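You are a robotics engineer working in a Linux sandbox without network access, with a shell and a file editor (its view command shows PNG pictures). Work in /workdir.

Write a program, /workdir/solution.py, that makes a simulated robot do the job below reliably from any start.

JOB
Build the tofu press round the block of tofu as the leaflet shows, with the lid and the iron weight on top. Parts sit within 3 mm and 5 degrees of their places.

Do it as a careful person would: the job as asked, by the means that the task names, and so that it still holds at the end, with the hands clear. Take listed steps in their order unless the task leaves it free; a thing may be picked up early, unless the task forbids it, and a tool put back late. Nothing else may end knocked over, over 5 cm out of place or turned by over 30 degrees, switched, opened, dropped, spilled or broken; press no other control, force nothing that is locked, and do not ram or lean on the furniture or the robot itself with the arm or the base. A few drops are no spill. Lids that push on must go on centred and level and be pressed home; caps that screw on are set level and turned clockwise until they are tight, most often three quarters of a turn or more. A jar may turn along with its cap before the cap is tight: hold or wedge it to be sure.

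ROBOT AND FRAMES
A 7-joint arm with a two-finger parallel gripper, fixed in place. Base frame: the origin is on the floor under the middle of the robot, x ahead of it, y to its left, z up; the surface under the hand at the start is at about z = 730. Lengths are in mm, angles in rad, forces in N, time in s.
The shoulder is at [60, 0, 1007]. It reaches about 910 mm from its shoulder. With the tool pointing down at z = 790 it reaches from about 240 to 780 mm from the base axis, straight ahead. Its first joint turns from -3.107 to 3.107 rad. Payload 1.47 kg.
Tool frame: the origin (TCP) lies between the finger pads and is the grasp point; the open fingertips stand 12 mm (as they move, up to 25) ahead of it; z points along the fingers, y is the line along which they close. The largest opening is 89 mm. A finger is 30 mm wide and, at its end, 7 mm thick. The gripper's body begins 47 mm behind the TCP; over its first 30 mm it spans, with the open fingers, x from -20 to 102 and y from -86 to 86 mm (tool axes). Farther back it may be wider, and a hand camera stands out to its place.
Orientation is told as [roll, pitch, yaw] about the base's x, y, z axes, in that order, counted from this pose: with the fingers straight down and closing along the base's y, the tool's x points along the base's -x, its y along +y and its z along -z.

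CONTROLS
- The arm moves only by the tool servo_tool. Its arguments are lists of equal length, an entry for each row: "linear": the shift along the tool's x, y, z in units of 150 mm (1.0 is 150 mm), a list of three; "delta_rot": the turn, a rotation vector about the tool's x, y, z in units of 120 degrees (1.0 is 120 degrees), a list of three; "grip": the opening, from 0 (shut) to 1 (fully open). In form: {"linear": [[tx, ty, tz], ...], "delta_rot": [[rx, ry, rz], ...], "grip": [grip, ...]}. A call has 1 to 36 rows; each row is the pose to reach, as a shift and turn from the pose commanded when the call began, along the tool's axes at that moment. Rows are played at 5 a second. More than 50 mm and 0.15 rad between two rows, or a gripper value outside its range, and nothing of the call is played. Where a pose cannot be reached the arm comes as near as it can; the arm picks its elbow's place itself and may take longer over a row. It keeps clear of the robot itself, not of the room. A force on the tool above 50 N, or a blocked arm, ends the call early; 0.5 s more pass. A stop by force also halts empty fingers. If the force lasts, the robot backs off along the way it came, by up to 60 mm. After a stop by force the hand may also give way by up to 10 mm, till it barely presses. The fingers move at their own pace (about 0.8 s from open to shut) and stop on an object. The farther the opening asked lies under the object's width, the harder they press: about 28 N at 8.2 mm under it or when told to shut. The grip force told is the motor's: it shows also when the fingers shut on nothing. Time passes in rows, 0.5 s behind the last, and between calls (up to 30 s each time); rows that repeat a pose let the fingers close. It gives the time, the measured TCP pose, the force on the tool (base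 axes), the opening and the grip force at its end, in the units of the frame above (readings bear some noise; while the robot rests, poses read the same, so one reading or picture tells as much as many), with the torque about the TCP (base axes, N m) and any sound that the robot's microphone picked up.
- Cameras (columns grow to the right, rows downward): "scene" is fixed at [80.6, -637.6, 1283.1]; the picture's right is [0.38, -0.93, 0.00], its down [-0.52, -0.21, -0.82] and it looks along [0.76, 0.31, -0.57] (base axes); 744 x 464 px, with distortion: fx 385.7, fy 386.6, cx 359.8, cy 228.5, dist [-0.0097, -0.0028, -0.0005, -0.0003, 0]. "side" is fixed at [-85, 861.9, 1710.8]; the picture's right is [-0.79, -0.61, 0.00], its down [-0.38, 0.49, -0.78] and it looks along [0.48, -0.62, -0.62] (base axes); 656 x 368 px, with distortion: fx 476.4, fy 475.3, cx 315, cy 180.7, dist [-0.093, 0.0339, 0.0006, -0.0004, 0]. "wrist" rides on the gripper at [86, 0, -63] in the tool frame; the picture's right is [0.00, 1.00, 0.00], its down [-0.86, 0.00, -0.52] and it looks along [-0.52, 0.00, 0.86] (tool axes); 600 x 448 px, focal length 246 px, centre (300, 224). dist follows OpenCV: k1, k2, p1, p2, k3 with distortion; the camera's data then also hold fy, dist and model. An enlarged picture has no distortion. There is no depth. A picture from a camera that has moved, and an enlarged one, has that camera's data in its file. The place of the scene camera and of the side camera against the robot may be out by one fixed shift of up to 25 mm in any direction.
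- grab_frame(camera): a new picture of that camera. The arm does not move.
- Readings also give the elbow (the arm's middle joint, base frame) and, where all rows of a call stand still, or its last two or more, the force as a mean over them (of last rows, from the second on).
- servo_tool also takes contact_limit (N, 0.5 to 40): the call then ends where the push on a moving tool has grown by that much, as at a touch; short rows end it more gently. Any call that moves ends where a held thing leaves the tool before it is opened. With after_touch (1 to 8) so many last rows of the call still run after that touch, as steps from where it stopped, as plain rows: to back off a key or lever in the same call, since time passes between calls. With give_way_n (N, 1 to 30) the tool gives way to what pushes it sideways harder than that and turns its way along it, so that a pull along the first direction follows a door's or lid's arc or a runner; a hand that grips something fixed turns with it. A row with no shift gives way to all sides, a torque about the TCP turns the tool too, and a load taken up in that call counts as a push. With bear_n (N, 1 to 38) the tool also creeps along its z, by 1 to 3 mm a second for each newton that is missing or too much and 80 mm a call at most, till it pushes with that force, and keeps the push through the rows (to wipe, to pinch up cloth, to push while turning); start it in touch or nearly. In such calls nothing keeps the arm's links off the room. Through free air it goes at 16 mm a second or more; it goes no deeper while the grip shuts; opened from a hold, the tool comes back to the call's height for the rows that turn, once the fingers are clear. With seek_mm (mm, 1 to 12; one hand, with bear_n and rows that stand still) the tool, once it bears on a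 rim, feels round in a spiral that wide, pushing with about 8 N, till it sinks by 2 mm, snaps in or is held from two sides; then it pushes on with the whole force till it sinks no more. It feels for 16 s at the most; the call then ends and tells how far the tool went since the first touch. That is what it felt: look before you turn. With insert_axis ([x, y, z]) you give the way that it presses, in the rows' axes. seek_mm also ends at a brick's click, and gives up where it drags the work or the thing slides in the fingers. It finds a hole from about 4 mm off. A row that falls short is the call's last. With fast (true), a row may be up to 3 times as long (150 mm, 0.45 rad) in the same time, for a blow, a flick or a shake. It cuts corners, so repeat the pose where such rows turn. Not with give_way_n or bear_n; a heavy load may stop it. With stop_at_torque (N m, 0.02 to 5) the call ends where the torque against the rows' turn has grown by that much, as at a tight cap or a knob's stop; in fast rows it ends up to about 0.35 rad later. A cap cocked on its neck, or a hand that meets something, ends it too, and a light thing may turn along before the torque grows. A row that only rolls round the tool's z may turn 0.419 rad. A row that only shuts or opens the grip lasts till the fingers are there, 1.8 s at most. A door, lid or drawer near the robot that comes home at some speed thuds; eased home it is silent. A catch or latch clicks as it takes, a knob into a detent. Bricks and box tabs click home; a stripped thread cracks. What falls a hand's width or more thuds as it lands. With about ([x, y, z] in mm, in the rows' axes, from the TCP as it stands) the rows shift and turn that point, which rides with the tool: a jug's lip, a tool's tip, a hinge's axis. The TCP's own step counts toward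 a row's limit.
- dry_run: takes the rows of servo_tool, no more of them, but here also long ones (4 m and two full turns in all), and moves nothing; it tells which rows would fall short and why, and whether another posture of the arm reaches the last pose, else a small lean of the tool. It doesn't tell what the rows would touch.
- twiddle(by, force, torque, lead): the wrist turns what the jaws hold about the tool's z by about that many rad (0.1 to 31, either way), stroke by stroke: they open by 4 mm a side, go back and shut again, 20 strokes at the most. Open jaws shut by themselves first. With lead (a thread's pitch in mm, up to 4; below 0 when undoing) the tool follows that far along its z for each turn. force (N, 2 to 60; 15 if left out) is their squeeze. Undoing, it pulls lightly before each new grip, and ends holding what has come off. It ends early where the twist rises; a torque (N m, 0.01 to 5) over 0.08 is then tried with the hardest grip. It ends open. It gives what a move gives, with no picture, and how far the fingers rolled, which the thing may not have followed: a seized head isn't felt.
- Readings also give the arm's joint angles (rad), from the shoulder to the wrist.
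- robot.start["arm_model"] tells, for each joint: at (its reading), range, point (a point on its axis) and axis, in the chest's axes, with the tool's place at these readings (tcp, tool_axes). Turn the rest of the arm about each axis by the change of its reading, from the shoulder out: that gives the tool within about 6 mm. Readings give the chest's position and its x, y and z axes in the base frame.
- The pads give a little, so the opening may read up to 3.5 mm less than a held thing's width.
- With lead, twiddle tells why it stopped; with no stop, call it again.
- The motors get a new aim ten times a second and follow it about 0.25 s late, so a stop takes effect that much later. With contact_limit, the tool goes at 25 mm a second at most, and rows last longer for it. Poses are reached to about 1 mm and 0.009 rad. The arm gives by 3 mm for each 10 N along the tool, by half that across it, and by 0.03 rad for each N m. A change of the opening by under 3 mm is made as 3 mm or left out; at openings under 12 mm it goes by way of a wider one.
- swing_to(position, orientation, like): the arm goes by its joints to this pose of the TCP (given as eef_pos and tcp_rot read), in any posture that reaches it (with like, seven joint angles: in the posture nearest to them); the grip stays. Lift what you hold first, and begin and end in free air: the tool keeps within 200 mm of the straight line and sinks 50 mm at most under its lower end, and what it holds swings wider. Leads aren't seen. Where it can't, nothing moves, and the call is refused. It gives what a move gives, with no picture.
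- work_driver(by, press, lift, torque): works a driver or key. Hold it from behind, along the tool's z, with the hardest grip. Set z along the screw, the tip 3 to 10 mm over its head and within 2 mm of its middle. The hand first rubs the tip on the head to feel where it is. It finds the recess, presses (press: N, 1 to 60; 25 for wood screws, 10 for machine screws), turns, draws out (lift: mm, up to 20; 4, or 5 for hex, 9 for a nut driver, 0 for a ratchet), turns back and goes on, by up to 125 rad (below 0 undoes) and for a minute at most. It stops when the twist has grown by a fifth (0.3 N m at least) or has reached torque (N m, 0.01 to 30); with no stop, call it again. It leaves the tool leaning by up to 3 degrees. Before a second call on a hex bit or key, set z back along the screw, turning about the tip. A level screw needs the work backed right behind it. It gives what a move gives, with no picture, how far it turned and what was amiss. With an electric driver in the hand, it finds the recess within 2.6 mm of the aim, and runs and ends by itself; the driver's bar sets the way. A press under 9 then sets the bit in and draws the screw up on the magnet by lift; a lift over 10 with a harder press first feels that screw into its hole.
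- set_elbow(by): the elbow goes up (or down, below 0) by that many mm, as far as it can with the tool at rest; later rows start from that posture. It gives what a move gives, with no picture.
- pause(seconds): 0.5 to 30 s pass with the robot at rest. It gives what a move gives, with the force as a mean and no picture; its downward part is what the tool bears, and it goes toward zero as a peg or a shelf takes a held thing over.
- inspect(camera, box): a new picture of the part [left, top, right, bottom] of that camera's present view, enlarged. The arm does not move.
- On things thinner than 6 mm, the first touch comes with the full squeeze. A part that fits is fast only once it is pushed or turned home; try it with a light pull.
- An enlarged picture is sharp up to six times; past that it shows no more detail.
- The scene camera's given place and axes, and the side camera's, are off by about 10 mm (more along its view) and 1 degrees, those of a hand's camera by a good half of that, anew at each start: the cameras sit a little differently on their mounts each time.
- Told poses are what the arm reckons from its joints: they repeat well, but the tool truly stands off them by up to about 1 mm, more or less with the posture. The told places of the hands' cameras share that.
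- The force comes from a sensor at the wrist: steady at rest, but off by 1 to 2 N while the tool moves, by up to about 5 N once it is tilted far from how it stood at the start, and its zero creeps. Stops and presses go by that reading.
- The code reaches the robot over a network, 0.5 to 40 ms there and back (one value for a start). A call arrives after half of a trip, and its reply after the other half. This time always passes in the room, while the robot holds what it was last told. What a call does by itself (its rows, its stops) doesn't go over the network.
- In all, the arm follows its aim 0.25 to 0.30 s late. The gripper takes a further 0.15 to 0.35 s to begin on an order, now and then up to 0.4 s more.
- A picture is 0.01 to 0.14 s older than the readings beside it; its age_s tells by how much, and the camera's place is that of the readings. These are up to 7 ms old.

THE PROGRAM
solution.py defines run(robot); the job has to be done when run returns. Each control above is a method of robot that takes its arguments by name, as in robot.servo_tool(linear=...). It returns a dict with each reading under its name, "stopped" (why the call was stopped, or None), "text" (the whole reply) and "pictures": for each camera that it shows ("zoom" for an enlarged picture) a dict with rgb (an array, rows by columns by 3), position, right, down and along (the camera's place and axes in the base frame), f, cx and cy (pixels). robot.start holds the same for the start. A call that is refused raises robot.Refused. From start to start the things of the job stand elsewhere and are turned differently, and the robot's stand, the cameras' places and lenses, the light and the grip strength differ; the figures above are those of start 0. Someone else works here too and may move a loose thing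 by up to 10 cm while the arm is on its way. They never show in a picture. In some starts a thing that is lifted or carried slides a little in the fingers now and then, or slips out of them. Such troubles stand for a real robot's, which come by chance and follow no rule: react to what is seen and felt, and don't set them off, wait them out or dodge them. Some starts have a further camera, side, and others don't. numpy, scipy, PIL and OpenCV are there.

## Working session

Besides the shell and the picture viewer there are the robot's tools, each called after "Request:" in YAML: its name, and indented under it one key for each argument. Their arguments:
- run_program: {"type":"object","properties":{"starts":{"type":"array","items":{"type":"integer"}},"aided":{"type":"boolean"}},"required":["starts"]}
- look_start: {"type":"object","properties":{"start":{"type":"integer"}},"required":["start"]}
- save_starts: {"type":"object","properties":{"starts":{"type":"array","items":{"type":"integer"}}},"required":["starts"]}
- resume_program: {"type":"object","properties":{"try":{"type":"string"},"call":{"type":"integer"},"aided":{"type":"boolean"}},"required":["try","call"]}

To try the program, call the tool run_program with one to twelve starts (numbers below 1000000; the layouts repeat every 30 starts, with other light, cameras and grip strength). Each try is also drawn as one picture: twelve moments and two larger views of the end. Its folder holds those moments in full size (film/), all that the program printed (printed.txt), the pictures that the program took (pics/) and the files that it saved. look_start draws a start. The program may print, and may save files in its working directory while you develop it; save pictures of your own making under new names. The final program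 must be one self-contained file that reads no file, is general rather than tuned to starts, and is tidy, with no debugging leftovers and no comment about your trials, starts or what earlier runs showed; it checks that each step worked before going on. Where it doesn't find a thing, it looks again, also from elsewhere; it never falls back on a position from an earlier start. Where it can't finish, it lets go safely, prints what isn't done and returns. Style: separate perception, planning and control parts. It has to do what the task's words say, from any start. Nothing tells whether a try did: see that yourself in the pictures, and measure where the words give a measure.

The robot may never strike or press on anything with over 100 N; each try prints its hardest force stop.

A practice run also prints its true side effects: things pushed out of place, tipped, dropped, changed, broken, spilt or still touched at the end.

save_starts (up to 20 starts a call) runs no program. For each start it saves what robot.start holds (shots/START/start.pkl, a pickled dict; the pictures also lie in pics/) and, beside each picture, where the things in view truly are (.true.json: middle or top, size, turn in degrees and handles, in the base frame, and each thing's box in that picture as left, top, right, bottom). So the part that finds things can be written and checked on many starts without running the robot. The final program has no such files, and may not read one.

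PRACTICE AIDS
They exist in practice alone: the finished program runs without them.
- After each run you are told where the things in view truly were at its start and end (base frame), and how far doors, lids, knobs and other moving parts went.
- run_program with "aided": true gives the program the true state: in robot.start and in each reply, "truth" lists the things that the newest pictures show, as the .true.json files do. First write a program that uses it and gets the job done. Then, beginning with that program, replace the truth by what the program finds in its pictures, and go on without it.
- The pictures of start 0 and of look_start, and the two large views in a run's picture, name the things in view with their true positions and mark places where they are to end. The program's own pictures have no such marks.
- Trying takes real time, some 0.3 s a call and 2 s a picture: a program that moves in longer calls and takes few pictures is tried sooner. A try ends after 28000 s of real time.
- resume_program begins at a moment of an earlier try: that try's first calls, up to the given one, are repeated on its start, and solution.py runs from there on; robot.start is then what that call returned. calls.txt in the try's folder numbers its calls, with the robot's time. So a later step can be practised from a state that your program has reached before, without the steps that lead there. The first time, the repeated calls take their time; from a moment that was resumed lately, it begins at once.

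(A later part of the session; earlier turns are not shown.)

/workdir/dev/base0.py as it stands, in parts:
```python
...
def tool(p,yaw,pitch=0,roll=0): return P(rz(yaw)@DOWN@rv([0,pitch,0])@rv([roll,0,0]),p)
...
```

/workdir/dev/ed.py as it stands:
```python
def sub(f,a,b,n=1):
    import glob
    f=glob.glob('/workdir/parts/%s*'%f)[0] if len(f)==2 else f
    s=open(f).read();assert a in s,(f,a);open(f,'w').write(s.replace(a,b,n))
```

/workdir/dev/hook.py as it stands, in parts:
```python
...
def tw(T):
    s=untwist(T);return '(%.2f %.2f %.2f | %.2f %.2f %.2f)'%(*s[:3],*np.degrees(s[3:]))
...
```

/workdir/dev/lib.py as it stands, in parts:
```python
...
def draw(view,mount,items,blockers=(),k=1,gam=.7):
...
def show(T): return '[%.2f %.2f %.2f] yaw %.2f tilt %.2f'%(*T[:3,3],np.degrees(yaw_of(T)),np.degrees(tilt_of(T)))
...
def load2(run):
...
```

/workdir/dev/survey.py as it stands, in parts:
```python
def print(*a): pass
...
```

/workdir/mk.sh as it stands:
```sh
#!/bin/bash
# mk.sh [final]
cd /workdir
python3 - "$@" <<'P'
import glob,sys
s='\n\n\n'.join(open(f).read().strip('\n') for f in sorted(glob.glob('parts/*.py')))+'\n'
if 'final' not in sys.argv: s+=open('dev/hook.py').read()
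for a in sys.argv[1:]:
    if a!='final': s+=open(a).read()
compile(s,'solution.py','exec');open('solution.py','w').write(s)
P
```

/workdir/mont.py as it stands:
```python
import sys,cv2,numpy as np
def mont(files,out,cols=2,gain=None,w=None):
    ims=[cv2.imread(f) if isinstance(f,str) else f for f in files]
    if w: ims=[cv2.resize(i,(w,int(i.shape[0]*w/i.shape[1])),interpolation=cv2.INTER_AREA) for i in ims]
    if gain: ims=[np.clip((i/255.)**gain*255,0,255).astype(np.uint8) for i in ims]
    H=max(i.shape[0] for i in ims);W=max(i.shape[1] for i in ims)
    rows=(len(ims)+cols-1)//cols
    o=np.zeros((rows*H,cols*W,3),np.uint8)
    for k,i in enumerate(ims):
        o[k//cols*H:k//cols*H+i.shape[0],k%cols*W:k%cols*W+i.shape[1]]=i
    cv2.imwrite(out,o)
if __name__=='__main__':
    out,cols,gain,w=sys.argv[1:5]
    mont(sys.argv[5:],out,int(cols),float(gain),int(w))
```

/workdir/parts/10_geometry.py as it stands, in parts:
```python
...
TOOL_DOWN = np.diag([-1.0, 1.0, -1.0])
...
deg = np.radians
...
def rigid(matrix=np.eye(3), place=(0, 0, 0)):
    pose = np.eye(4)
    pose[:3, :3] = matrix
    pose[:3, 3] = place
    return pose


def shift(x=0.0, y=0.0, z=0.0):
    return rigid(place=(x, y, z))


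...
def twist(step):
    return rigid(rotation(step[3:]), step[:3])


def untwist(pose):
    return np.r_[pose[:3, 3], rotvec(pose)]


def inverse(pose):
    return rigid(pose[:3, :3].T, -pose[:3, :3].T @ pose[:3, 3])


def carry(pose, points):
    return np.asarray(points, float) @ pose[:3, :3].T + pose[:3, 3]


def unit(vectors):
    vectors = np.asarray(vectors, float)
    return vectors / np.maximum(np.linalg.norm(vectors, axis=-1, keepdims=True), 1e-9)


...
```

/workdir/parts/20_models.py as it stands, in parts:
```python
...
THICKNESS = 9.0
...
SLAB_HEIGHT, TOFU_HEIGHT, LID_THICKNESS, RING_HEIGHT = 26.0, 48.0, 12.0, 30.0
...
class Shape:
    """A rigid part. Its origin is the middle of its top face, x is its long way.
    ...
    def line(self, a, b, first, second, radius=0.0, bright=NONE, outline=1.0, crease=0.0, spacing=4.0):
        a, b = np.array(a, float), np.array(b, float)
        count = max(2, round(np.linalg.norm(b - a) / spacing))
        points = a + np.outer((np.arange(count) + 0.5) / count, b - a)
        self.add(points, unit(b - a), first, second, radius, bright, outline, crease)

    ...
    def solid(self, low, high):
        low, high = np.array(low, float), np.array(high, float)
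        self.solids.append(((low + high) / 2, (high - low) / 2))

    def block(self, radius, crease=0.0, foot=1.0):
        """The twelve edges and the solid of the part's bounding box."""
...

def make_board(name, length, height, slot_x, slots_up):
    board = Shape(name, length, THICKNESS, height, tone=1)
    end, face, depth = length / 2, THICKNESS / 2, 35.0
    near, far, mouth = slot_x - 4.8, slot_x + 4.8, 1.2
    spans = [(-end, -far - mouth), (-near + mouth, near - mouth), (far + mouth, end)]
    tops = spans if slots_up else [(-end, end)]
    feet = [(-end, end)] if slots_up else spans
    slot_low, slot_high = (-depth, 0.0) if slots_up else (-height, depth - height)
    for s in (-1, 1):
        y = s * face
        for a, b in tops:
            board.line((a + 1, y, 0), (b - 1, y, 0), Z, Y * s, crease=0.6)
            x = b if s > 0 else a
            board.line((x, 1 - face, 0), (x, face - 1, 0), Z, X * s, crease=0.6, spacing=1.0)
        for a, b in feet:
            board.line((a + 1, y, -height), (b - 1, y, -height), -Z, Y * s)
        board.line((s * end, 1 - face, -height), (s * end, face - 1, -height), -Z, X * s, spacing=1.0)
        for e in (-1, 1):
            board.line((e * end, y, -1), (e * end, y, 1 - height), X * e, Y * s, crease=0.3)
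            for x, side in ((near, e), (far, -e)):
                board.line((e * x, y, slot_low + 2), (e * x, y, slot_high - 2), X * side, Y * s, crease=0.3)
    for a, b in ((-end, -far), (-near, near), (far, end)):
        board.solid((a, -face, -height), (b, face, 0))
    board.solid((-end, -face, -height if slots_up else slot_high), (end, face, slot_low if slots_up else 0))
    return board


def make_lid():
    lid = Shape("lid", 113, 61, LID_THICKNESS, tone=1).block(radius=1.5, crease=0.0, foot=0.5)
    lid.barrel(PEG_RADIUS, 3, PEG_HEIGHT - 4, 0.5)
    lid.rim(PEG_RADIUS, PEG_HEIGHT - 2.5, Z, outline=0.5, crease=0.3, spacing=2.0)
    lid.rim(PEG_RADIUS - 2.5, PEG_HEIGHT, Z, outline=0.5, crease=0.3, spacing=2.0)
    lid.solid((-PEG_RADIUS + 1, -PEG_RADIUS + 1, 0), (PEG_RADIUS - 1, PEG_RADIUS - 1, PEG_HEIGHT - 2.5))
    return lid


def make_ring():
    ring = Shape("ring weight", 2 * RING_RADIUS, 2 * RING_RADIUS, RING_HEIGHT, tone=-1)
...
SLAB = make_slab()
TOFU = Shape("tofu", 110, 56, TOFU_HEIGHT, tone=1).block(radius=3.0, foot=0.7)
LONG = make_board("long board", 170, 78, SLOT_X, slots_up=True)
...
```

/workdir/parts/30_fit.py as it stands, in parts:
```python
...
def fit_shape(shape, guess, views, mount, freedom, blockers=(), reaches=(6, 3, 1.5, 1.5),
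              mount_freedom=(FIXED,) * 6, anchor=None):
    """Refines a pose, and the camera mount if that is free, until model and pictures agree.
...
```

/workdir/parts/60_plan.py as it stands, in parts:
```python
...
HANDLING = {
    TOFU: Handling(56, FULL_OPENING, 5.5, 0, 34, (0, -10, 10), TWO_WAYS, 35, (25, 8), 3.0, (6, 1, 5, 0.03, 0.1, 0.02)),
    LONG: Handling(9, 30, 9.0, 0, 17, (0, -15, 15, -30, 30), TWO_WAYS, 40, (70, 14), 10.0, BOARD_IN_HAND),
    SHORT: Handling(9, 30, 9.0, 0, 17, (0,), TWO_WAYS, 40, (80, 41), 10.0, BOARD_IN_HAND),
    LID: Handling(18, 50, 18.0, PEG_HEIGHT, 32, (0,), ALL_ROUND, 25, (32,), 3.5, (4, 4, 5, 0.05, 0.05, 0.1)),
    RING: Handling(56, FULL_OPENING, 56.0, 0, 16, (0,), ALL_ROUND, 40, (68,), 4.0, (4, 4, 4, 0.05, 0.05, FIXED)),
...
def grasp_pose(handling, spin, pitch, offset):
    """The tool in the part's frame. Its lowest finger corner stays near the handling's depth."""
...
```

```bash
cd /workdir && python3 - <<'E'
exec(open('dev/ed.py').read())
s=open('parts/20_models.py').read()
a=s.index('def make_board');b=s.index('def make_lid')
s=s[:a]+'''def make_board(name, length, height, slot_x, slots_up):
    board = Shape(name, length, THICKNESS, height, tone=1)
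    end, face, bevel = length / 2, THICKNESS / 2, 2.0
    near, far = slot_x - 4.9, slot_x + 4.9
    out, mouth, back = (Z, 0.0, -height) if slots_up else (-Z, -height, 0.0)
    floor, throat = mouth - 35.0 * out[2], mouth - bevel * out[2]

    def across(x, z, first, second, crease):
        board.line((x, 1 - face, z), (x, face - 1, z), first, second, crease=crease, spacing=1.0)

    for s in (-1, 1):
        y = s * face
        for a, b in ((-end, -far - bevel), (bevel - near, near - bevel), (far + bevel, end)):
            board.line((a + 1, y, mouth), (b - 1, y, mouth), out, Y * s, crease=0.6 * slots_up)
        board.line((1 - end, y, back), (end - 1, y, back), -out, Y * s, crease=0.6 * (not slots_up))
        across(s * end, 0, Z, X * s, 0.6)
        across(s * end, -height, -Z, X * s, 0.0)
        for e in (-1, 1):
            board.line((e * end, y, -1), (e * end, y, 1 - height), X * e, Y * s, crease=0.3)
        for x, side in ((s * near, s), (s * far, -s)):
            slope = unit(X * side + out)
            across(x - side * bevel, mouth, out, slope, 0.4)
            across(x, throat, slope, X * side, 0.6)
            for e in (-1, 1):
                board.line((x, e * face, throat), (x, e * face, floor + 2 * out[2]), X * side, Y * e, crease=0.3)
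    for a, b in ((-end, -far), (-near, near), (far, end)):
        board.solid((a, -face, min(throat, back)), (b, face, max(throat, back)))
        board.solid((a + bevel * (a > -end), -face, -height), (b - bevel * (b < end), face, 0))
    board.solid((-end, -face, min(floor, back)), (end, face, max(floor, back)))
    return board


def make_tofu(width=56.0):
    return Shape("tofu", 110, width, TOFU_HEIGHT, tone=1).block(radius=3.0, foot=0.7)


'''+s[b:]
s=s.replace('TOFU = Shape("tofu", 110, 56, TOFU_HEIGHT, tone=1).block(radius=3.0, foot=0.7)','TOFU = make_tofu()')
open('parts/20_models.py','w').write(s)
E
cat > dev/t10.py <<'E'
exec(open('/workdir/dev/lib.py').read())
P,F=load2('011_start0');ims=[]
def tr(f):
    return [(t['centre'],t['foot_top_z'][1],t.get('tilt')) for t in P[f['views'][0]]['truth'] if f['name'].split()[0] in t['name'] and np.hypot(*(np.array(t['centre'][:2])-f['pose'][:2,3]))<20]
for i,f in enumerate(F):
    if f['name']=='long board':
        g=fit_shape(LONG,f['guess'],f['V'],f['mount'],f['freedom'],f['blockers'],*f['a'])
        print(i,'%.2f'%g.score,show(g.pose),carry(g.pose,[0,0,-39]),tr(f),untwist(inverse(g.pose)@f['V'][0].tool@rigid(TOOL_DOWN))*[1,1,1,57,57,57])
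        if i in(58,66,68,76): ims.append(draw(f['V'][0],f['mount'],[(LONG,g.pose)],f['blockers'],k=2)[:,400:800])
    if f['name']=='tofu' and 45<=i<=54:
      for w in (48.5,50,51.5):
        S=make_tofu(w);v=f['V'][0];G=v.tool@inverse(grasp_pose(HANDLING[TOFU],0,0,0))
        g=fit_shape(S,G,f['V'],f['mount'],f['freedom'],f['blockers'],*f['a'])
        print(i,w,'%.2f'%g.score,show(g.pose),carry(g.pose,[0,0,-24]),tr(f),untwist(inverse(g.pose)@f['V'][0].tool@rigid(TOOL_DOWN))*[1,1,1,57,57,57])
mont(ims,'pics/sf.png',4)
E
python3 dev/t10.py
```

```text
45 48.5 0.62 [388.75 32.38 894.14] yaw 163.03 tilt 3.22 [387.444  32.74  870.178] [([386.0, 32.0, 870.0], 894.0, 0)] [ 1.01   0.723 -9.775  0.232  2.722  0.233]
45 50 0.56 [388.10 32.46 892.91] yaw 163.11 tilt 4.01 [386.499  32.966 868.969] [([386.0, 32.0, 870.0], 894.0, 0)] [ 0.324  0.632 -8.515  0.359  3.504  0.148]
45 51.5 0.52 [387.20 32.92 891.60] yaw 162.72 tilt 4.79 [385.308  33.584 867.682] [([386.0, 32.0, 870.0], 894.0, 0)] [-0.681  0.819 -7.125  0.522  4.274  0.543]
46 48.5 0.98 [657.82 30.93 828.79] yaw -111.57 tilt 3.27 [658.366  32.187 804.827] [([659.0, 31.0, 806.0], 833.0, 3)] [-0.208  0.74  -7.995 -0.201 -0.228 -0.021]
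46 50 0.91 [657.56 30.68 827.57] yaw -111.94 tilt 2.23 [657.903  31.544 803.588] [([659.0, 31.0, 806.0], 833.0, 3)] [-0.74   0.897 -6.785 -0.09   0.803  0.356]
46 51.5 0.78 [657.33 29.33 824.92] yaw -111.56 tilt 3.29 [657.848  30.607 800.964] [([659.0, 31.0, 806.0], 833.0, 3)] [-2.092  0.616 -4.232 -0.107 -0.246 -0.027]
48 48.5 0.98 [656.13 32.77 829.12] yaw -114.04 tilt 0.47 [656.11   32.961 805.122] [([657.0, 31.0, 806.0], 831.0, 1)] [-0.178  0.728 -8.064 -0.143 -0.171 -0.028]
48 50 0.90 [655.84 32.46 827.91] yaw -114.39 tilt 0.73 [655.602  32.269 803.915] [([657.0, 31.0, 806.0], 831.0, 1)] [-0.715  0.871 -6.845 -0.048  0.876  0.327]
48 51.5 0.67 [656.30 31.44 826.95] yaw -113.24 tilt 1.71 [655.869  30.868 802.963] [([657.0, 31.0, 806.0], 831.0, 1)] [-1.546  0.062 -5.855  0.013  1.891 -0.814]
50 48.5 0.87 [655.95 33.73 828.03] yaw -114.08 tilt 0.63 [655.806  33.507 804.027] [([656.0, 32.0, 805.0], 829.0, 0)] [-0.11   0.714 -8.133 -0.103 -0.033 -0.029]
50 50 0.61 [656.97 33.84 828.52] yaw -112.81 tilt 3.87 [656.367  32.332 804.577] [([656.0, 32.0, 805.0], 829.0, 0)] [-0.095 -0.206 -8.645 -0.324  3.2   -1.286]
50 51.5 0.57 [656.83 32.99 827.18] yaw -112.61 tilt 4.45 [656.148  31.255 803.255] [([656.0, 32.0, 805.0], 829.0, 0)] [-0.914 -0.404 -7.242 -0.366  3.771 -1.489]
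52 48.5 0.98 [655.91 33.12 810.62] yaw -113.55 tilt 0.83 [655.851  32.782 786.619] [([656.0, 31.0, 788.0], 813.0, 1)] [-0.173  0.723 -8.04  -0.085 -0.174 -0.029]
52 50 0.90 [655.56 32.75 809.43] yaw -113.97 tilt 1.83 [655.291  32.031 785.437] [([656.0, 31.0, 788.0], 813.0, 1)] [-0.769  0.898 -6.828  0.033  0.843  0.384]
52 51.5 0.84 [655.06 31.99 808.27] yaw -114.38 tilt 2.73 [654.518  30.986 784.293] [([656.0, 31.0, 788.0], 813.0, 1)] [-1.72   1.072 -5.61   0.334  1.742  0.8  ]
54 48.5 0.97 [655.73 32.93 812.32] yaw -113.59 tilt 0.35 [655.84   33.033 788.323] [([656.0, 32.0, 789.0], 814.0, 0)] [-0.182  0.73  -8.057 -0.077 -0.167 -0.021]
54 50 0.90 [655.42 32.64 811.12] yaw -114.00 tilt 0.73 [655.325  32.351 787.122] [([656.0, 32.0, 789.0], 814.0, 0)] [-0.711  0.901 -6.845  0.007  0.88   0.385]
54 51.5 0.77 [655.10 31.25 808.55] yaw -113.58 tilt 0.45 [655.27   31.338 784.548] [([656.0, 32.0, 789.0], 814.0, 0)] [-1.997  0.63  -4.295 -0.209 -0.202 -0.029]
57 0.93 [657.92 295.37 816.21] yaw -120.62 tilt 0.41 [658.02  295.63  777.213] [([658.0, 294.0, 777.0], 816.0, 0)] [ -1.291  -0.02  125.249   0.34   -0.712   0.025]
58 0.93 [657.97 295.88 816.25] yaw -120.65 tilt 1.01 [657.702 296.513 777.251] [([658.0, 294.0, 777.0], 816.0, 0)] [-2.349 -0.793 55.52   0.496 -1.835  0.042]
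59 0.80 [657.25 295.94 926.50] yaw -120.58 tilt 1.57 [658.102 295.298 887.518] [([658.0, 294.0, 889.0], 928.0, 1)] [-1.114  0.56   8.106  0.115 -0.687 -0.078]
60 0.89 [693.09 17.25 895.93] yaw -113.63 tilt 0.22 [693.149  17.113 856.933] [([694.0, 16.0, 858.0], 897.0, 0)] [-1.173  0.541  8.174  0.201 -0.646 -0.092]
62 0.90 [693.16 17.65 895.03] yaw -114.14 tilt 0.51 [692.956  17.363 856.028] [([693.0, 16.0, 857.0], 897.0, 0)] [-1.15   0.608  8.136  0.14  -0.646 -0.04 ]
64 0.89 [693.19 15.30 895.27] yaw -113.64 tilt 0.22 [693.193  15.45  856.272] [([694.0, 14.0, 858.0], 897.0, 0)] [-1.188  0.598  8.178  0.124 -0.633 -0.064]
66 0.91 [692.93 16.36 839.61] yaw -114.16 tilt 0.30 [692.975  16.162 800.612] [([693.0, 15.0, 802.0], 841.0, 0)] [-1.169  0.65   8.179  0.105 -0.611 -0.026]
68 0.91 [692.96 16.42 825.38] yaw -113.88 tilt 0.98 [692.73   17.042 786.385] [([693.0, 15.0, 787.0], 826.0, 0)] [-2.248 -0.714 76.87   0.741 -1.536 -0.037]
69 0.93 [702.96 268.50 814.75] yaw -120.66 tilt 0.57 [703.33  268.604 775.755] [([703.0, 267.0, 777.0], 816.0, 0)] [  0.653  -0.551 127.019  -0.395  -0.709   0.502]
70 0.94 [702.60 268.75 814.87] yaw -120.67 tilt 0.34 [702.391 268.865 775.866] [([703.0, 267.0, 777.0], 816.0, 0)] [-2.284 -0.836 53.955  0.764 -2.095 -0.122]
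71 0.79 [701.65 269.21 925.90] yaw -120.84 tilt 0.23 [701.512 269.138 886.896] [([702.0, 268.0, 888.0], 927.0, 0)] [ 0.479  0.677  8.248 -0.09   0.431 -0.18 ]
72 0.89 [626.86 46.33 894.26] yaw -113.84 tilt 0.35 [626.942  46.111 855.264] [([627.0, 45.0, 857.0], 896.0, 0)] [ 0.481  0.683  8.16  -0.158  0.43  -0.116]
74 0.87 [626.21 47.30 897.41] yaw -113.79 tilt 0.48 [625.892  47.233 858.415] [([626.0, 46.0, 860.0], 899.0, 0)] [ 0.534  0.71   8.139 -0.235  0.45  -0.11 ]
76 0.86 [625.86 45.46 897.26] yaw -113.78 tilt 0.79 [626.069  45.962 858.269] [([627.0, 45.0, 860.0], 900.0, 1)] [ 0.46   0.751  8.197 -0.239  0.443 -0.075]
```

View /workdir/pics/sf.png

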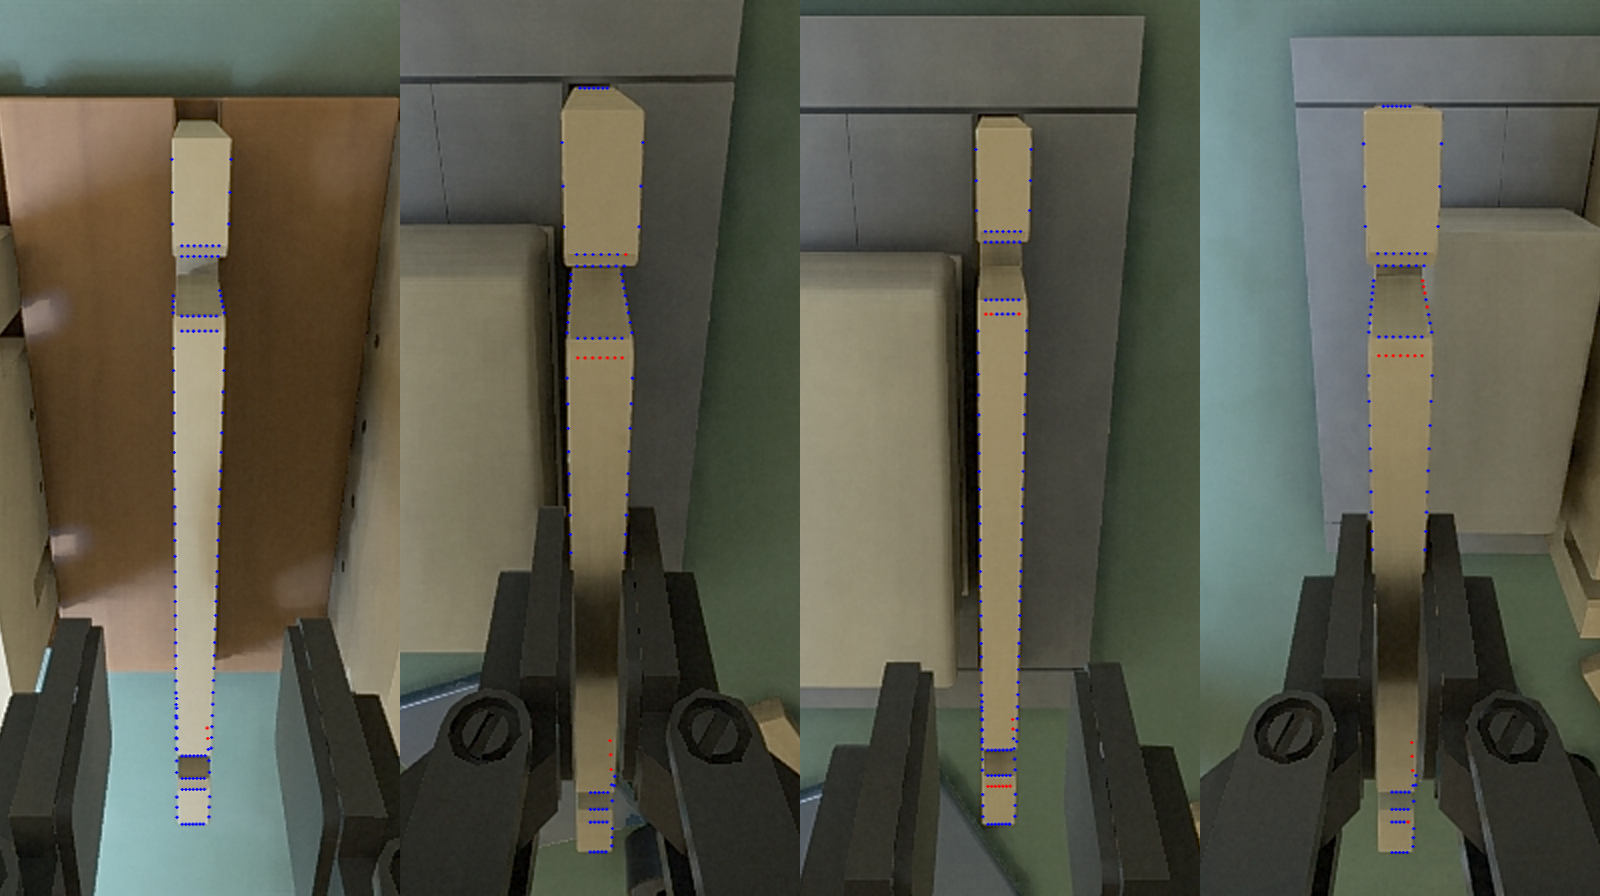

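```bash
cd /workdir && cat > dev/x1.py <<'E'
def run(robot):
    def P(r): return rigid(Rotation.from_euler("xyz", r["tcp_rot"]).as_matrix()@TOOL_DOWN,r['eef_pos'])
    C=P(robot.start);out=[]
    def mv(d,n=1,hold=0,**k):
        nonlocal C
        rows=[(np.array(d)*(i+1)/n/150).tolist() for i in range(n)];rows+=[rows[-1]]*hold
        r=robot.servo_tool(linear=rows,delta_rot=[[0,0,0]]*len(rows),grip=[0]*len(rows),**k);C=C@shift(*d)
        out.append('%s n%d h%d %s %s'%(d,n,hold,'cl' if k else '',tw(inverse(C)@P(r))))
    for i in range(3): mv((0,0,0),3)
    for i in range(5): mv((.4,0,0),2)
    for i in range(5): mv((-.4,0,0),2)
    for i in range(5): mv((0,.4,0),2)
    for i in range(5): mv((0,-.4,0),2)
    for i in range(2): mv((0,0,0),10)
    for j in range(2):
      for i in range(3): mv((0,0,-8),10)
      for i in range(3): mv((0,0,8),10,contact_limit=5)
    for i in range(3): mv((0,0,-8),4,8)
    for i in range(3): mv((0,0,8),4,8)
    open('log.txt','w').write('\n'.join(out))
E
./mk.sh dev/x1.py
```

```text
(no output)
```

Request:
resume_program:
  try: "011_start0"
  call: 68

```text
start 0: the program ran to its end; ended at 182 s after 43 calls; force stops 0; side effects: press side0 is still touched; picture: runs/012_start0/film.png
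truly, at the start (base frame, mm): grooved stone slab middle [660.0, 30.0, 743.0], turned 66.0 degrees; firm tofu block middle [387.0, 31.0, 754.0], turned -17.0 degrees; long mould board middle [658.0, 294.0, 777.0], turned -121.0 degrees; short mould board middle [569.0, 347.0, 773.0], turned -121.0 degrees; long mould board middle [703.0, 268.0, 777.0], turned -121.0 degrees; short mould board middle [613.0, 320.0, 773.0], turned -121.0 degrees; pressing lid middle [682.0, -251.0, 765.0], turned -84.0 degrees; iron ring weight middle [601.0, -315.0, 745.0], turned 179.0 degrees; blue tofu plate middle [555.0, -190.0, 734.0], turned -90.0 degrees
truly, at the end (base frame, mm): grooved stone slab middle [660.0, 30.0, 743.0], turned 66.0 degrees; firm tofu block middle [657.0, 31.0, 780.0], turned 66.0 degrees; long mould board middle [694.0, 14.0, 858.0], turned -114.0 degrees; short mould board middle [569.0, 347.0, 773.0], turned -121.0 degrees; long mould board middle [703.0, 267.0, 777.0], turned -121.0 degrees; short mould board middle [614.0, 320.0, 773.0], turned -121.0 degrees; pressing lid middle [682.0, -251.0, 765.0], turned -84.0 degrees; iron ring weight middle [601.0, -315.0, 745.0], turned 179.0 degrees; leaflet middle [926.0, -17.0, 863.0], turned -90.0 degrees; blue tofu plate middle [555.0, -190.0, 734.0], turned -90.0 degrees; board holder middle [636.0, 307.0, 740.0], turned -121.0 degrees
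```

```bash
cd /workdir && cat runs/012_start0/log.txt
```

```text
(0, 0, 0) n3 h0  (0.13 0.05 -0.10 | 0.00 0.00 0.00)
(0, 0, 0) n3 h0  (0.13 0.05 -0.10 | 0.00 0.00 0.00)
(0, 0, 0) n3 h0  (0.13 0.05 -0.10 | 0.00 0.00 0.00)
(0.4, 0, 0) n2 h0  (-0.27 0.05 -0.10 | 0.00 0.00 0.00)
(0.4, 0, 0) n2 h0  (-0.67 0.05 -0.10 | 0.00 0.00 0.00)
(0.4, 0, 0) n2 h0  (0.14 0.07 -0.11 | 0.00 0.00 0.00)
(0.4, 0, 0) n2 h0  (-0.26 0.07 -0.21 | -0.00 0.00 -0.11)
(0.4, 0, 0) n2 h0  (-0.66 0.07 -0.21 | 0.00 -0.00 0.06)
(-0.4, 0, 0) n2 h0  (-0.17 0.03 -0.21 | -0.00 0.00 -0.06)
(-0.4, 0, 0) n2 h0  (0.23 0.03 -0.21 | -0.00 0.00 -0.06)
(-0.4, 0, 0) n2 h0  (0.63 0.03 -0.21 | -0.00 0.00 -0.06)
(-0.4, 0, 0) n2 h0  (-0.03 -0.38 -0.80 | 0.00 0.00 0.00)
(-0.4, 0, 0) n2 h0  (0.28 -0.34 -0.50 | 0.00 0.00 0.00)
(0, 0.4, 0) n2 h0  (-0.53 0.16 -0.70 | 0.00 0.00 0.00)
(0, 0.4, 0) n2 h0  (-0.43 -0.28 -0.80 | 0.00 0.00 0.00)
(0, 0.4, 0) n2 h0  (0.18 -0.29 -0.40 | 0.00 0.00 0.00)
(0, 0.4, 0) n2 h0  (0.17 -0.69 -0.50 | -0.00 0.00 -0.06)
(0, 0.4, 0) n2 h0  (-0.63 -0.20 -0.09 | 0.00 -0.00 0.06)
(0, -0.4, 0) n2 h0  (-0.54 0.16 -0.09 | 0.00 -0.00 0.06)
(0, -0.4, 0) n2 h0  (0.34 -0.15 -0.90 | -0.00 0.00 -0.06)
(0, -0.4, 0) n2 h0  (0.25 0.29 -0.80 | 0.00 0.00 0.00)
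(0, -0.4, 0) n2 h0  (-0.61 -0.03 -1.10 | 0.00 0.00 0.00)
(0, -0.4, 0) n2 h0  (0.19 -0.30 -0.90 | -0.00 0.00 -0.06)
(0, 0, 0) n10 h0  (0.10 -0.26 -0.80 | 0.00 -0.00 0.06)
(0, 0, 0) n10 h0  (0.10 -0.26 -0.80 | 0.00 -0.00 0.06)
(0, 0, -8) n10 h0  (0.11 0.16 -0.70 | -0.00 0.00 -0.06)
(0, 0, -8) n10 h0  (-0.51 -0.12 -1.00 | 0.00 0.00 0.00)
(0, 0, -8) n10 h0  (0.18 -0.65 -0.60 | -0.00 0.00 -0.06)
(0, 0, 8) n10 h0 cl (-0.05 -0.32 -0.40 | 0.00 0.00 0.00)
(0, 0, 8) n10 h0 cl (0.62 -0.17 -0.40 | -0.00 0.00 -0.06)
(0, 0, 8) n10 h0 cl (0.31 -0.03 -0.40 | 0.00 -0.00 0.06)
(0, 0, -8) n10 h0  (0.13 -0.06 -0.20 | -0.00 0.00 -0.06)
(0, 0, -8) n10 h0  (0.16 -0.09 -0.30 | -0.00 0.00 -0.06)
(0, 0, -8) n10 h0  (0.02 -0.25 -0.40 | -0.00 0.00 -0.06)
(0, 0, 8) n10 h0 cl (0.17 -0.31 -0.10 | -0.00 0.00 -0.06)
(0, 0, 8) n10 h0 cl (0.02 0.20 -0.70 | 0.00 0.00 0.00)
(0, 0, 8) n10 h0 cl (-0.05 -0.09 -1.10 | -0.00 0.00 -0.06)
(0, 0, -8) n4 h8  (-0.40 -0.27 -0.30 | -0.00 0.00 -0.06)
(0, 0, -8) n4 h8  (-0.42 -0.16 -0.70 | -0.00 0.00 -0.06)
(0, 0, -8) n4 h8  (-0.24 -0.36 -0.50 | -0.00 0.00 -0.06)
(0, 0, 8) n4 h8  (-0.42 -0.16 -0.20 | 0.00 0.00 0.00)
(0, 0, 8) n4 h8  (-0.07 0.24 -0.50 | 0.00 0.00 0.00)
(0, 0, 8) n4 h8  (0.17 0.14 -0.80 | 0.00 0.00 0.00)
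```

```bash
cd /workdir && cat > dev/x1.py <<'E'
def run(robot):
    def P(r): return rigid(Rotation.from_euler("xyz", r["tcp_rot"]).as_matrix()@TOOL_DOWN,r['eef_pos'])
    C=C0=P(robot.start);out=[]
    def mv(d,w,n=1,hold=0,**k):
        nonlocal C
        rows=[(np.array(d)*(i+1)/n/150).tolist() for i in range(n)];rr=[(np.array(w)*(i+1)/n/120).tolist() for i in range(n)]
        r=robot.servo_tool(linear=rows,delta_rot=rr,grip=[0]*len(rows),**k);C=C@twist(np.r_[d,deg(w)])
        out.append('%s %s n%d abs %s err %s'%(d,w,n,tw(inverse(C0)@P(r)),tw(inverse(C)@P(r))))
    for ax in (X,Z):
        for i in range(6): mv((0,0,0),ax*.2,2)
        for i in range(6): mv((0,0,0),-ax*.2,2)
    for w in (2,-2,2.2,-2.2,2.4,-2.4): mv((0,0,0),Z*w,2)
    for w in (.2,.2,.2,-.2,-.2,-.2): mv((0,0,-5),Y*w,3)
    for w in (2,-2,2.2,-2.2): mv((0,0,0),Z*w,12)
    open('log.txt','w').write('\n'.join(out))
E
./mk.sh dev/x1.py
```

```text
(no output)
```

Request:
resume_program:
  try: "011_start0"
  call: 68

```text
start 0: the program ran to its end; ended at 153 s after 40 calls; force stops 0; side effects: press side0 is still touched; picture: runs/013_start0/film.png
truly, at the start (base frame, mm): grooved stone slab middle [660.0, 30.0, 743.0], turned 66.0 degrees; firm tofu block middle [387.0, 31.0, 754.0], turned -17.0 degrees; long mould board middle [658.0, 294.0, 777.0], turned -121.0 degrees; short mould board middle [569.0, 347.0, 773.0], turned -121.0 degrees; long mould board middle [703.0, 268.0, 777.0], turned -121.0 degrees; short mould board middle [613.0, 320.0, 773.0], turned -121.0 degrees; pressing lid middle [682.0, -251.0, 765.0], turned -84.0 degrees; iron ring weight middle [601.0, -315.0, 745.0], turned 179.0 degrees; blue tofu plate middle [555.0, -190.0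, 734.0], turned -90.0 degrees
truly, at the end (base frame, mm): grooved stone slab middle [660.0, 30.0, 743.0], turned 66.0 degrees; firm tofu block middle [657.0, 31.0, 780.0], turned 66.0 degrees; long mould board middle [693.0, 14.0, 888.0], turned -114.0 degrees; short mould board middle [569.0, 347.0, 773.0], turned -121.0 degrees; long mould board middle [703.0, 267.0, 777.0], turned -121.0 degrees; short mould board middle [614.0, 320.0, 773.0], turned -121.0 degrees; pressing lid middle [682.0, -251.0, 765.0], turned -84.0 degrees; iron ring weight middle [601.0, -315.0, 745.0], turned 179.0 degrees; leaflet middle [926.0, -17.0, 863.0], turned -90.0 degrees; blue tofu plate middle [555.0, -190.0, 734.0], turned -90.0 degrees; board holder middle [636.0, 307.0, 740.0], turned -121.0 degrees
```

```bash
cd /workdir && cat runs/013_start0/log.txt
```

```text
(0, 0, 0) [0.2 0.  0. ] n2 abs (0.13 0.05 -0.10 | 0.00 0.00 0.00) err (0.13 0.05 -0.10 | -0.20 -0.00 0.00)
(0, 0, 0) [0.2 0.  0. ] n2 abs (0.13 0.05 0.10 | 0.40 -0.40 0.00) err (0.13 0.05 0.10 | 0.00 -0.40 0.00)
(0, 0, 0) [0.2 0.  0. ] n2 abs (0.22 0.01 -1.00 | 0.40 -0.40 0.00) err (0.22 0.00 -1.00 | -0.20 -0.40 0.00)
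(0, 0, 0) [0.2 0.  0. ] n2 abs (0.03 0.09 -0.80 | 0.69 0.00 0.06) err (0.03 0.08 -0.80 | -0.11 0.00 0.06)
(0, 0, 0) [0.2 0.  0. ] n2 abs (0.13 0.05 -0.80 | 0.69 -0.00 -0.06) err (0.13 0.04 -0.80 | -0.31 -0.00 -0.06)
(0, 0, 0) [0.2 0.  0. ] n2 abs (0.17 0.14 -0.60 | 1.09 -0.40 -0.05) err (0.17 0.13 -0.60 | -0.11 -0.40 -0.05)
(0, 0, 0) [-0.2 -0.  -0. ] n2 abs (0.17 0.14 -0.60 | 1.09 -0.40 -0.05) err (0.17 0.13 -0.60 | 0.09 -0.40 -0.05)
(0, 0, 0) [-0.2 -0.  -0. ] n2 abs (0.07 0.41 -0.10 | 0.75 0.00 0.06) err (0.07 0.41 -0.11 | -0.05 0.00 0.06)
(0, 0, 0) [-0.2 -0.  -0. ] n2 abs (0.07 0.41 -0.30 | 0.75 0.00 0.06) err (0.07 0.40 -0.30 | 0.15 0.00 0.06)
(0, 0, 0) [-0.2 -0.  -0. ] n2 abs (0.49 -0.11 -1.00 | 0.40 -0.40 -0.06) err (0.49 -0.11 -1.00 | 0.00 -0.40 -0.06)
(0, 0, 0) [-0.2 -0.  -0. ] n2 abs (0.40 -0.07 -1.10 | 0.40 -0.40 0.06) err (0.40 -0.07 -1.10 | 0.20 -0.40 0.06)
(0, 0, 0) [-0.2 -0.  -0. ] n2 abs (0.18 -0.08 -1.10 | 0.00 0.00 0.00) err (0.18 -0.08 -1.10 | -0.00 -0.00 0.00)
(0, 0, 0) [0.  0.  0.2] n2 abs (0.27 -0.12 -0.90 | 0.00 0.00 0.00) err (0.27 -0.12 -0.90 | -0.00 -0.00 -0.20)
(0, 0, 0) [0.  0.  0.2] n2 abs (0.27 -0.12 -0.70 | 0.00 -0.00 0.52) err (0.27 -0.12 -0.70 | 0.00 -0.00 0.12)
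(0, 0, 0) [0.  0.  0.2] n2 abs (0.27 -0.12 -0.70 | 0.00 -0.00 0.52) err (0.27 -0.12 -0.70 | 0.00 -0.00 -0.08)
(0, 0, 0) [0.  0.  0.2] n2 abs (0.17 0.14 -0.30 | 0.01 -0.00 1.03) err (0.17 0.14 -0.30 | 0.01 -0.00 0.23)
(0, 0, 0) [0.  0.  0.2] n2 abs (0.08 0.18 -0.50 | 0.01 -0.00 1.03) err (0.08 0.18 -0.50 | 0.01 -0.00 0.03)
(0, 0, 0) [0.  0.  0.2] n2 abs (0.17 0.14 -0.40 | 0.01 -0.00 1.03) err (0.17 0.14 -0.40 | 0.01 -0.00 -0.17)
(0, 0, 0) [-0.  -0.  -0.2] n2 abs (0.17 0.14 -0.40 | 0.01 -0.00 1.03) err (0.17 0.14 -0.40 | 0.01 -0.00 0.03)
(0, 0, 0) [-0.  -0.  -0.2] n2 abs (0.08 0.18 -0.40 | 0.01 -0.00 1.03) err (0.08 0.18 -0.40 | 0.01 -0.00 0.23)
(0, 0, 0) [-0.  -0.  -0.2] n2 abs (0.12 0.28 -0.30 | 0.00 -0.00 0.40) err (0.12 0.27 -0.30 | 0.00 -0.00 -0.20)
(0, 0, 0) [-0.  -0.  -0.2] n2 abs (0.08 0.18 -0.20 | 0.06 -0.00 0.52) err (0.08 0.18 -0.20 | 0.06 -0.00 0.12)
(0, 0, 0) [-0.  -0.  -0.2] n2 abs (0.08 0.18 -0.30 | 0.06 -0.00 0.52) err (0.08 0.18 -0.30 | 0.06 -0.00 0.32)
(0, 0, 0) [-0.  -0.  -0.2] n2 abs (0.08 0.18 -0.00 | 0.06 -0.00 0.06) err (0.08 0.18 -0.00 | 0.06 -0.00 0.06)
(0, 0, 0) [0. 0. 2.] n2 abs (0.17 0.14 -0.70 | 0.01 -0.00 1.83) err (0.17 0.14 -0.70 | 0.01 -0.00 -0.17)
(0, 0, 0) [-0. -0. -2.] n2 abs (-0.01 0.22 -0.40 | -0.00 0.00 -0.06) err (-0.01 0.22 -0.40 | -0.00 0.00 -0.06)
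(0, 0, 0) [0.  0.  2.2] n2 abs (0.26 0.11 -1.10 | 0.13 -0.00 2.35) err (0.26 0.10 -1.10 | 0.13 -0.00 0.15)
(0, 0, 0) [-0.  -0.  -2.2] n2 abs (-0.16 0.40 -0.80 | 0.00 -0.00 0.11) err (-0.16 0.40 -0.80 | 0.00 -0.00 0.11)
(0, 0, 0) [0.  0.  2.4] n2 abs (0.04 0.09 -0.30 | 0.13 -0.00 2.41) err (0.04 0.09 -0.30 | 0.13 -0.01 0.01)
(0, 0, 0) [-0.  -0.  -2.4] n2 abs (-0.01 0.22 -0.20 | 0.12 -0.00 0.11) err (-0.01 0.22 -0.20 | 0.12 -0.00 0.11)
(0, 0, -5) [0.  0.2 0. ] n3 abs (0.14 -0.07 -5.60 | 0.00 -0.00 0.11) err (0.15 -0.07 -0.60 | 0.00 -0.20 0.11)
(0, 0, -5) [0.  0.2 0. ] n3 abs (-0.03 -0.11 -11.10 | 0.00 -0.00 0.11) err (-0.00 -0.11 -1.10 | 0.00 -0.40 0.11)
(0, 0, -5) [0.  0.2 0. ] n3 abs (-0.06 -0.10 -15.30 | -0.29 0.29 0.12) err (-0.00 -0.10 -0.30 | -0.29 -0.31 0.11)
(0, 0, -5) [-0.  -0.2 -0. ] n3 abs (-0.22 -0.14 -20.40 | -0.29 0.29 0.12) err (-0.12 -0.14 -0.40 | -0.29 -0.11 0.11)
(0, 0, -5) [-0.  -0.2 -0. ] n3 abs (-0.45 0.17 -25.30 | 0.12 -0.11 0.11) err (-0.31 0.17 -0.30 | 0.12 -0.31 0.11)
(0, 0, -5) [-0.  -0.2 -0. ] n3 abs (-0.34 -0.21 -30.80 | 0.12 -0.11 0.11) err (-0.18 -0.21 -0.80 | 0.12 -0.11 0.11)
(0, 0, 0) [0. 0. 2.] n12 abs (-0.34 -0.21 -30.80 | 0.13 -0.12 2.23) err (-0.19 -0.21 -0.80 | 0.13 -0.12 0.23)
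(0, 0, 0) [-0. -0. -2.] n12 abs (-0.56 -0.23 -30.20 | 0.23 -0.11 0.11) err (-0.40 -0.23 -0.20 | 0.23 -0.11 0.11)
(0, 0, 0) [0.  0.  2.2] n12 abs (-0.31 0.10 -30.80 | 0.13 -0.12 2.12) err (-0.15 0.11 -0.80 | 0.13 -0.12 -0.08)
(0, 0, 0) [-0.  -0.  -2.2] n12 abs (-0.40 0.14 -30.70 | 0.12 -0.11 0.11) err (-0.24 0.14 -0.70 | 0.12 -0.11 0.11)
```

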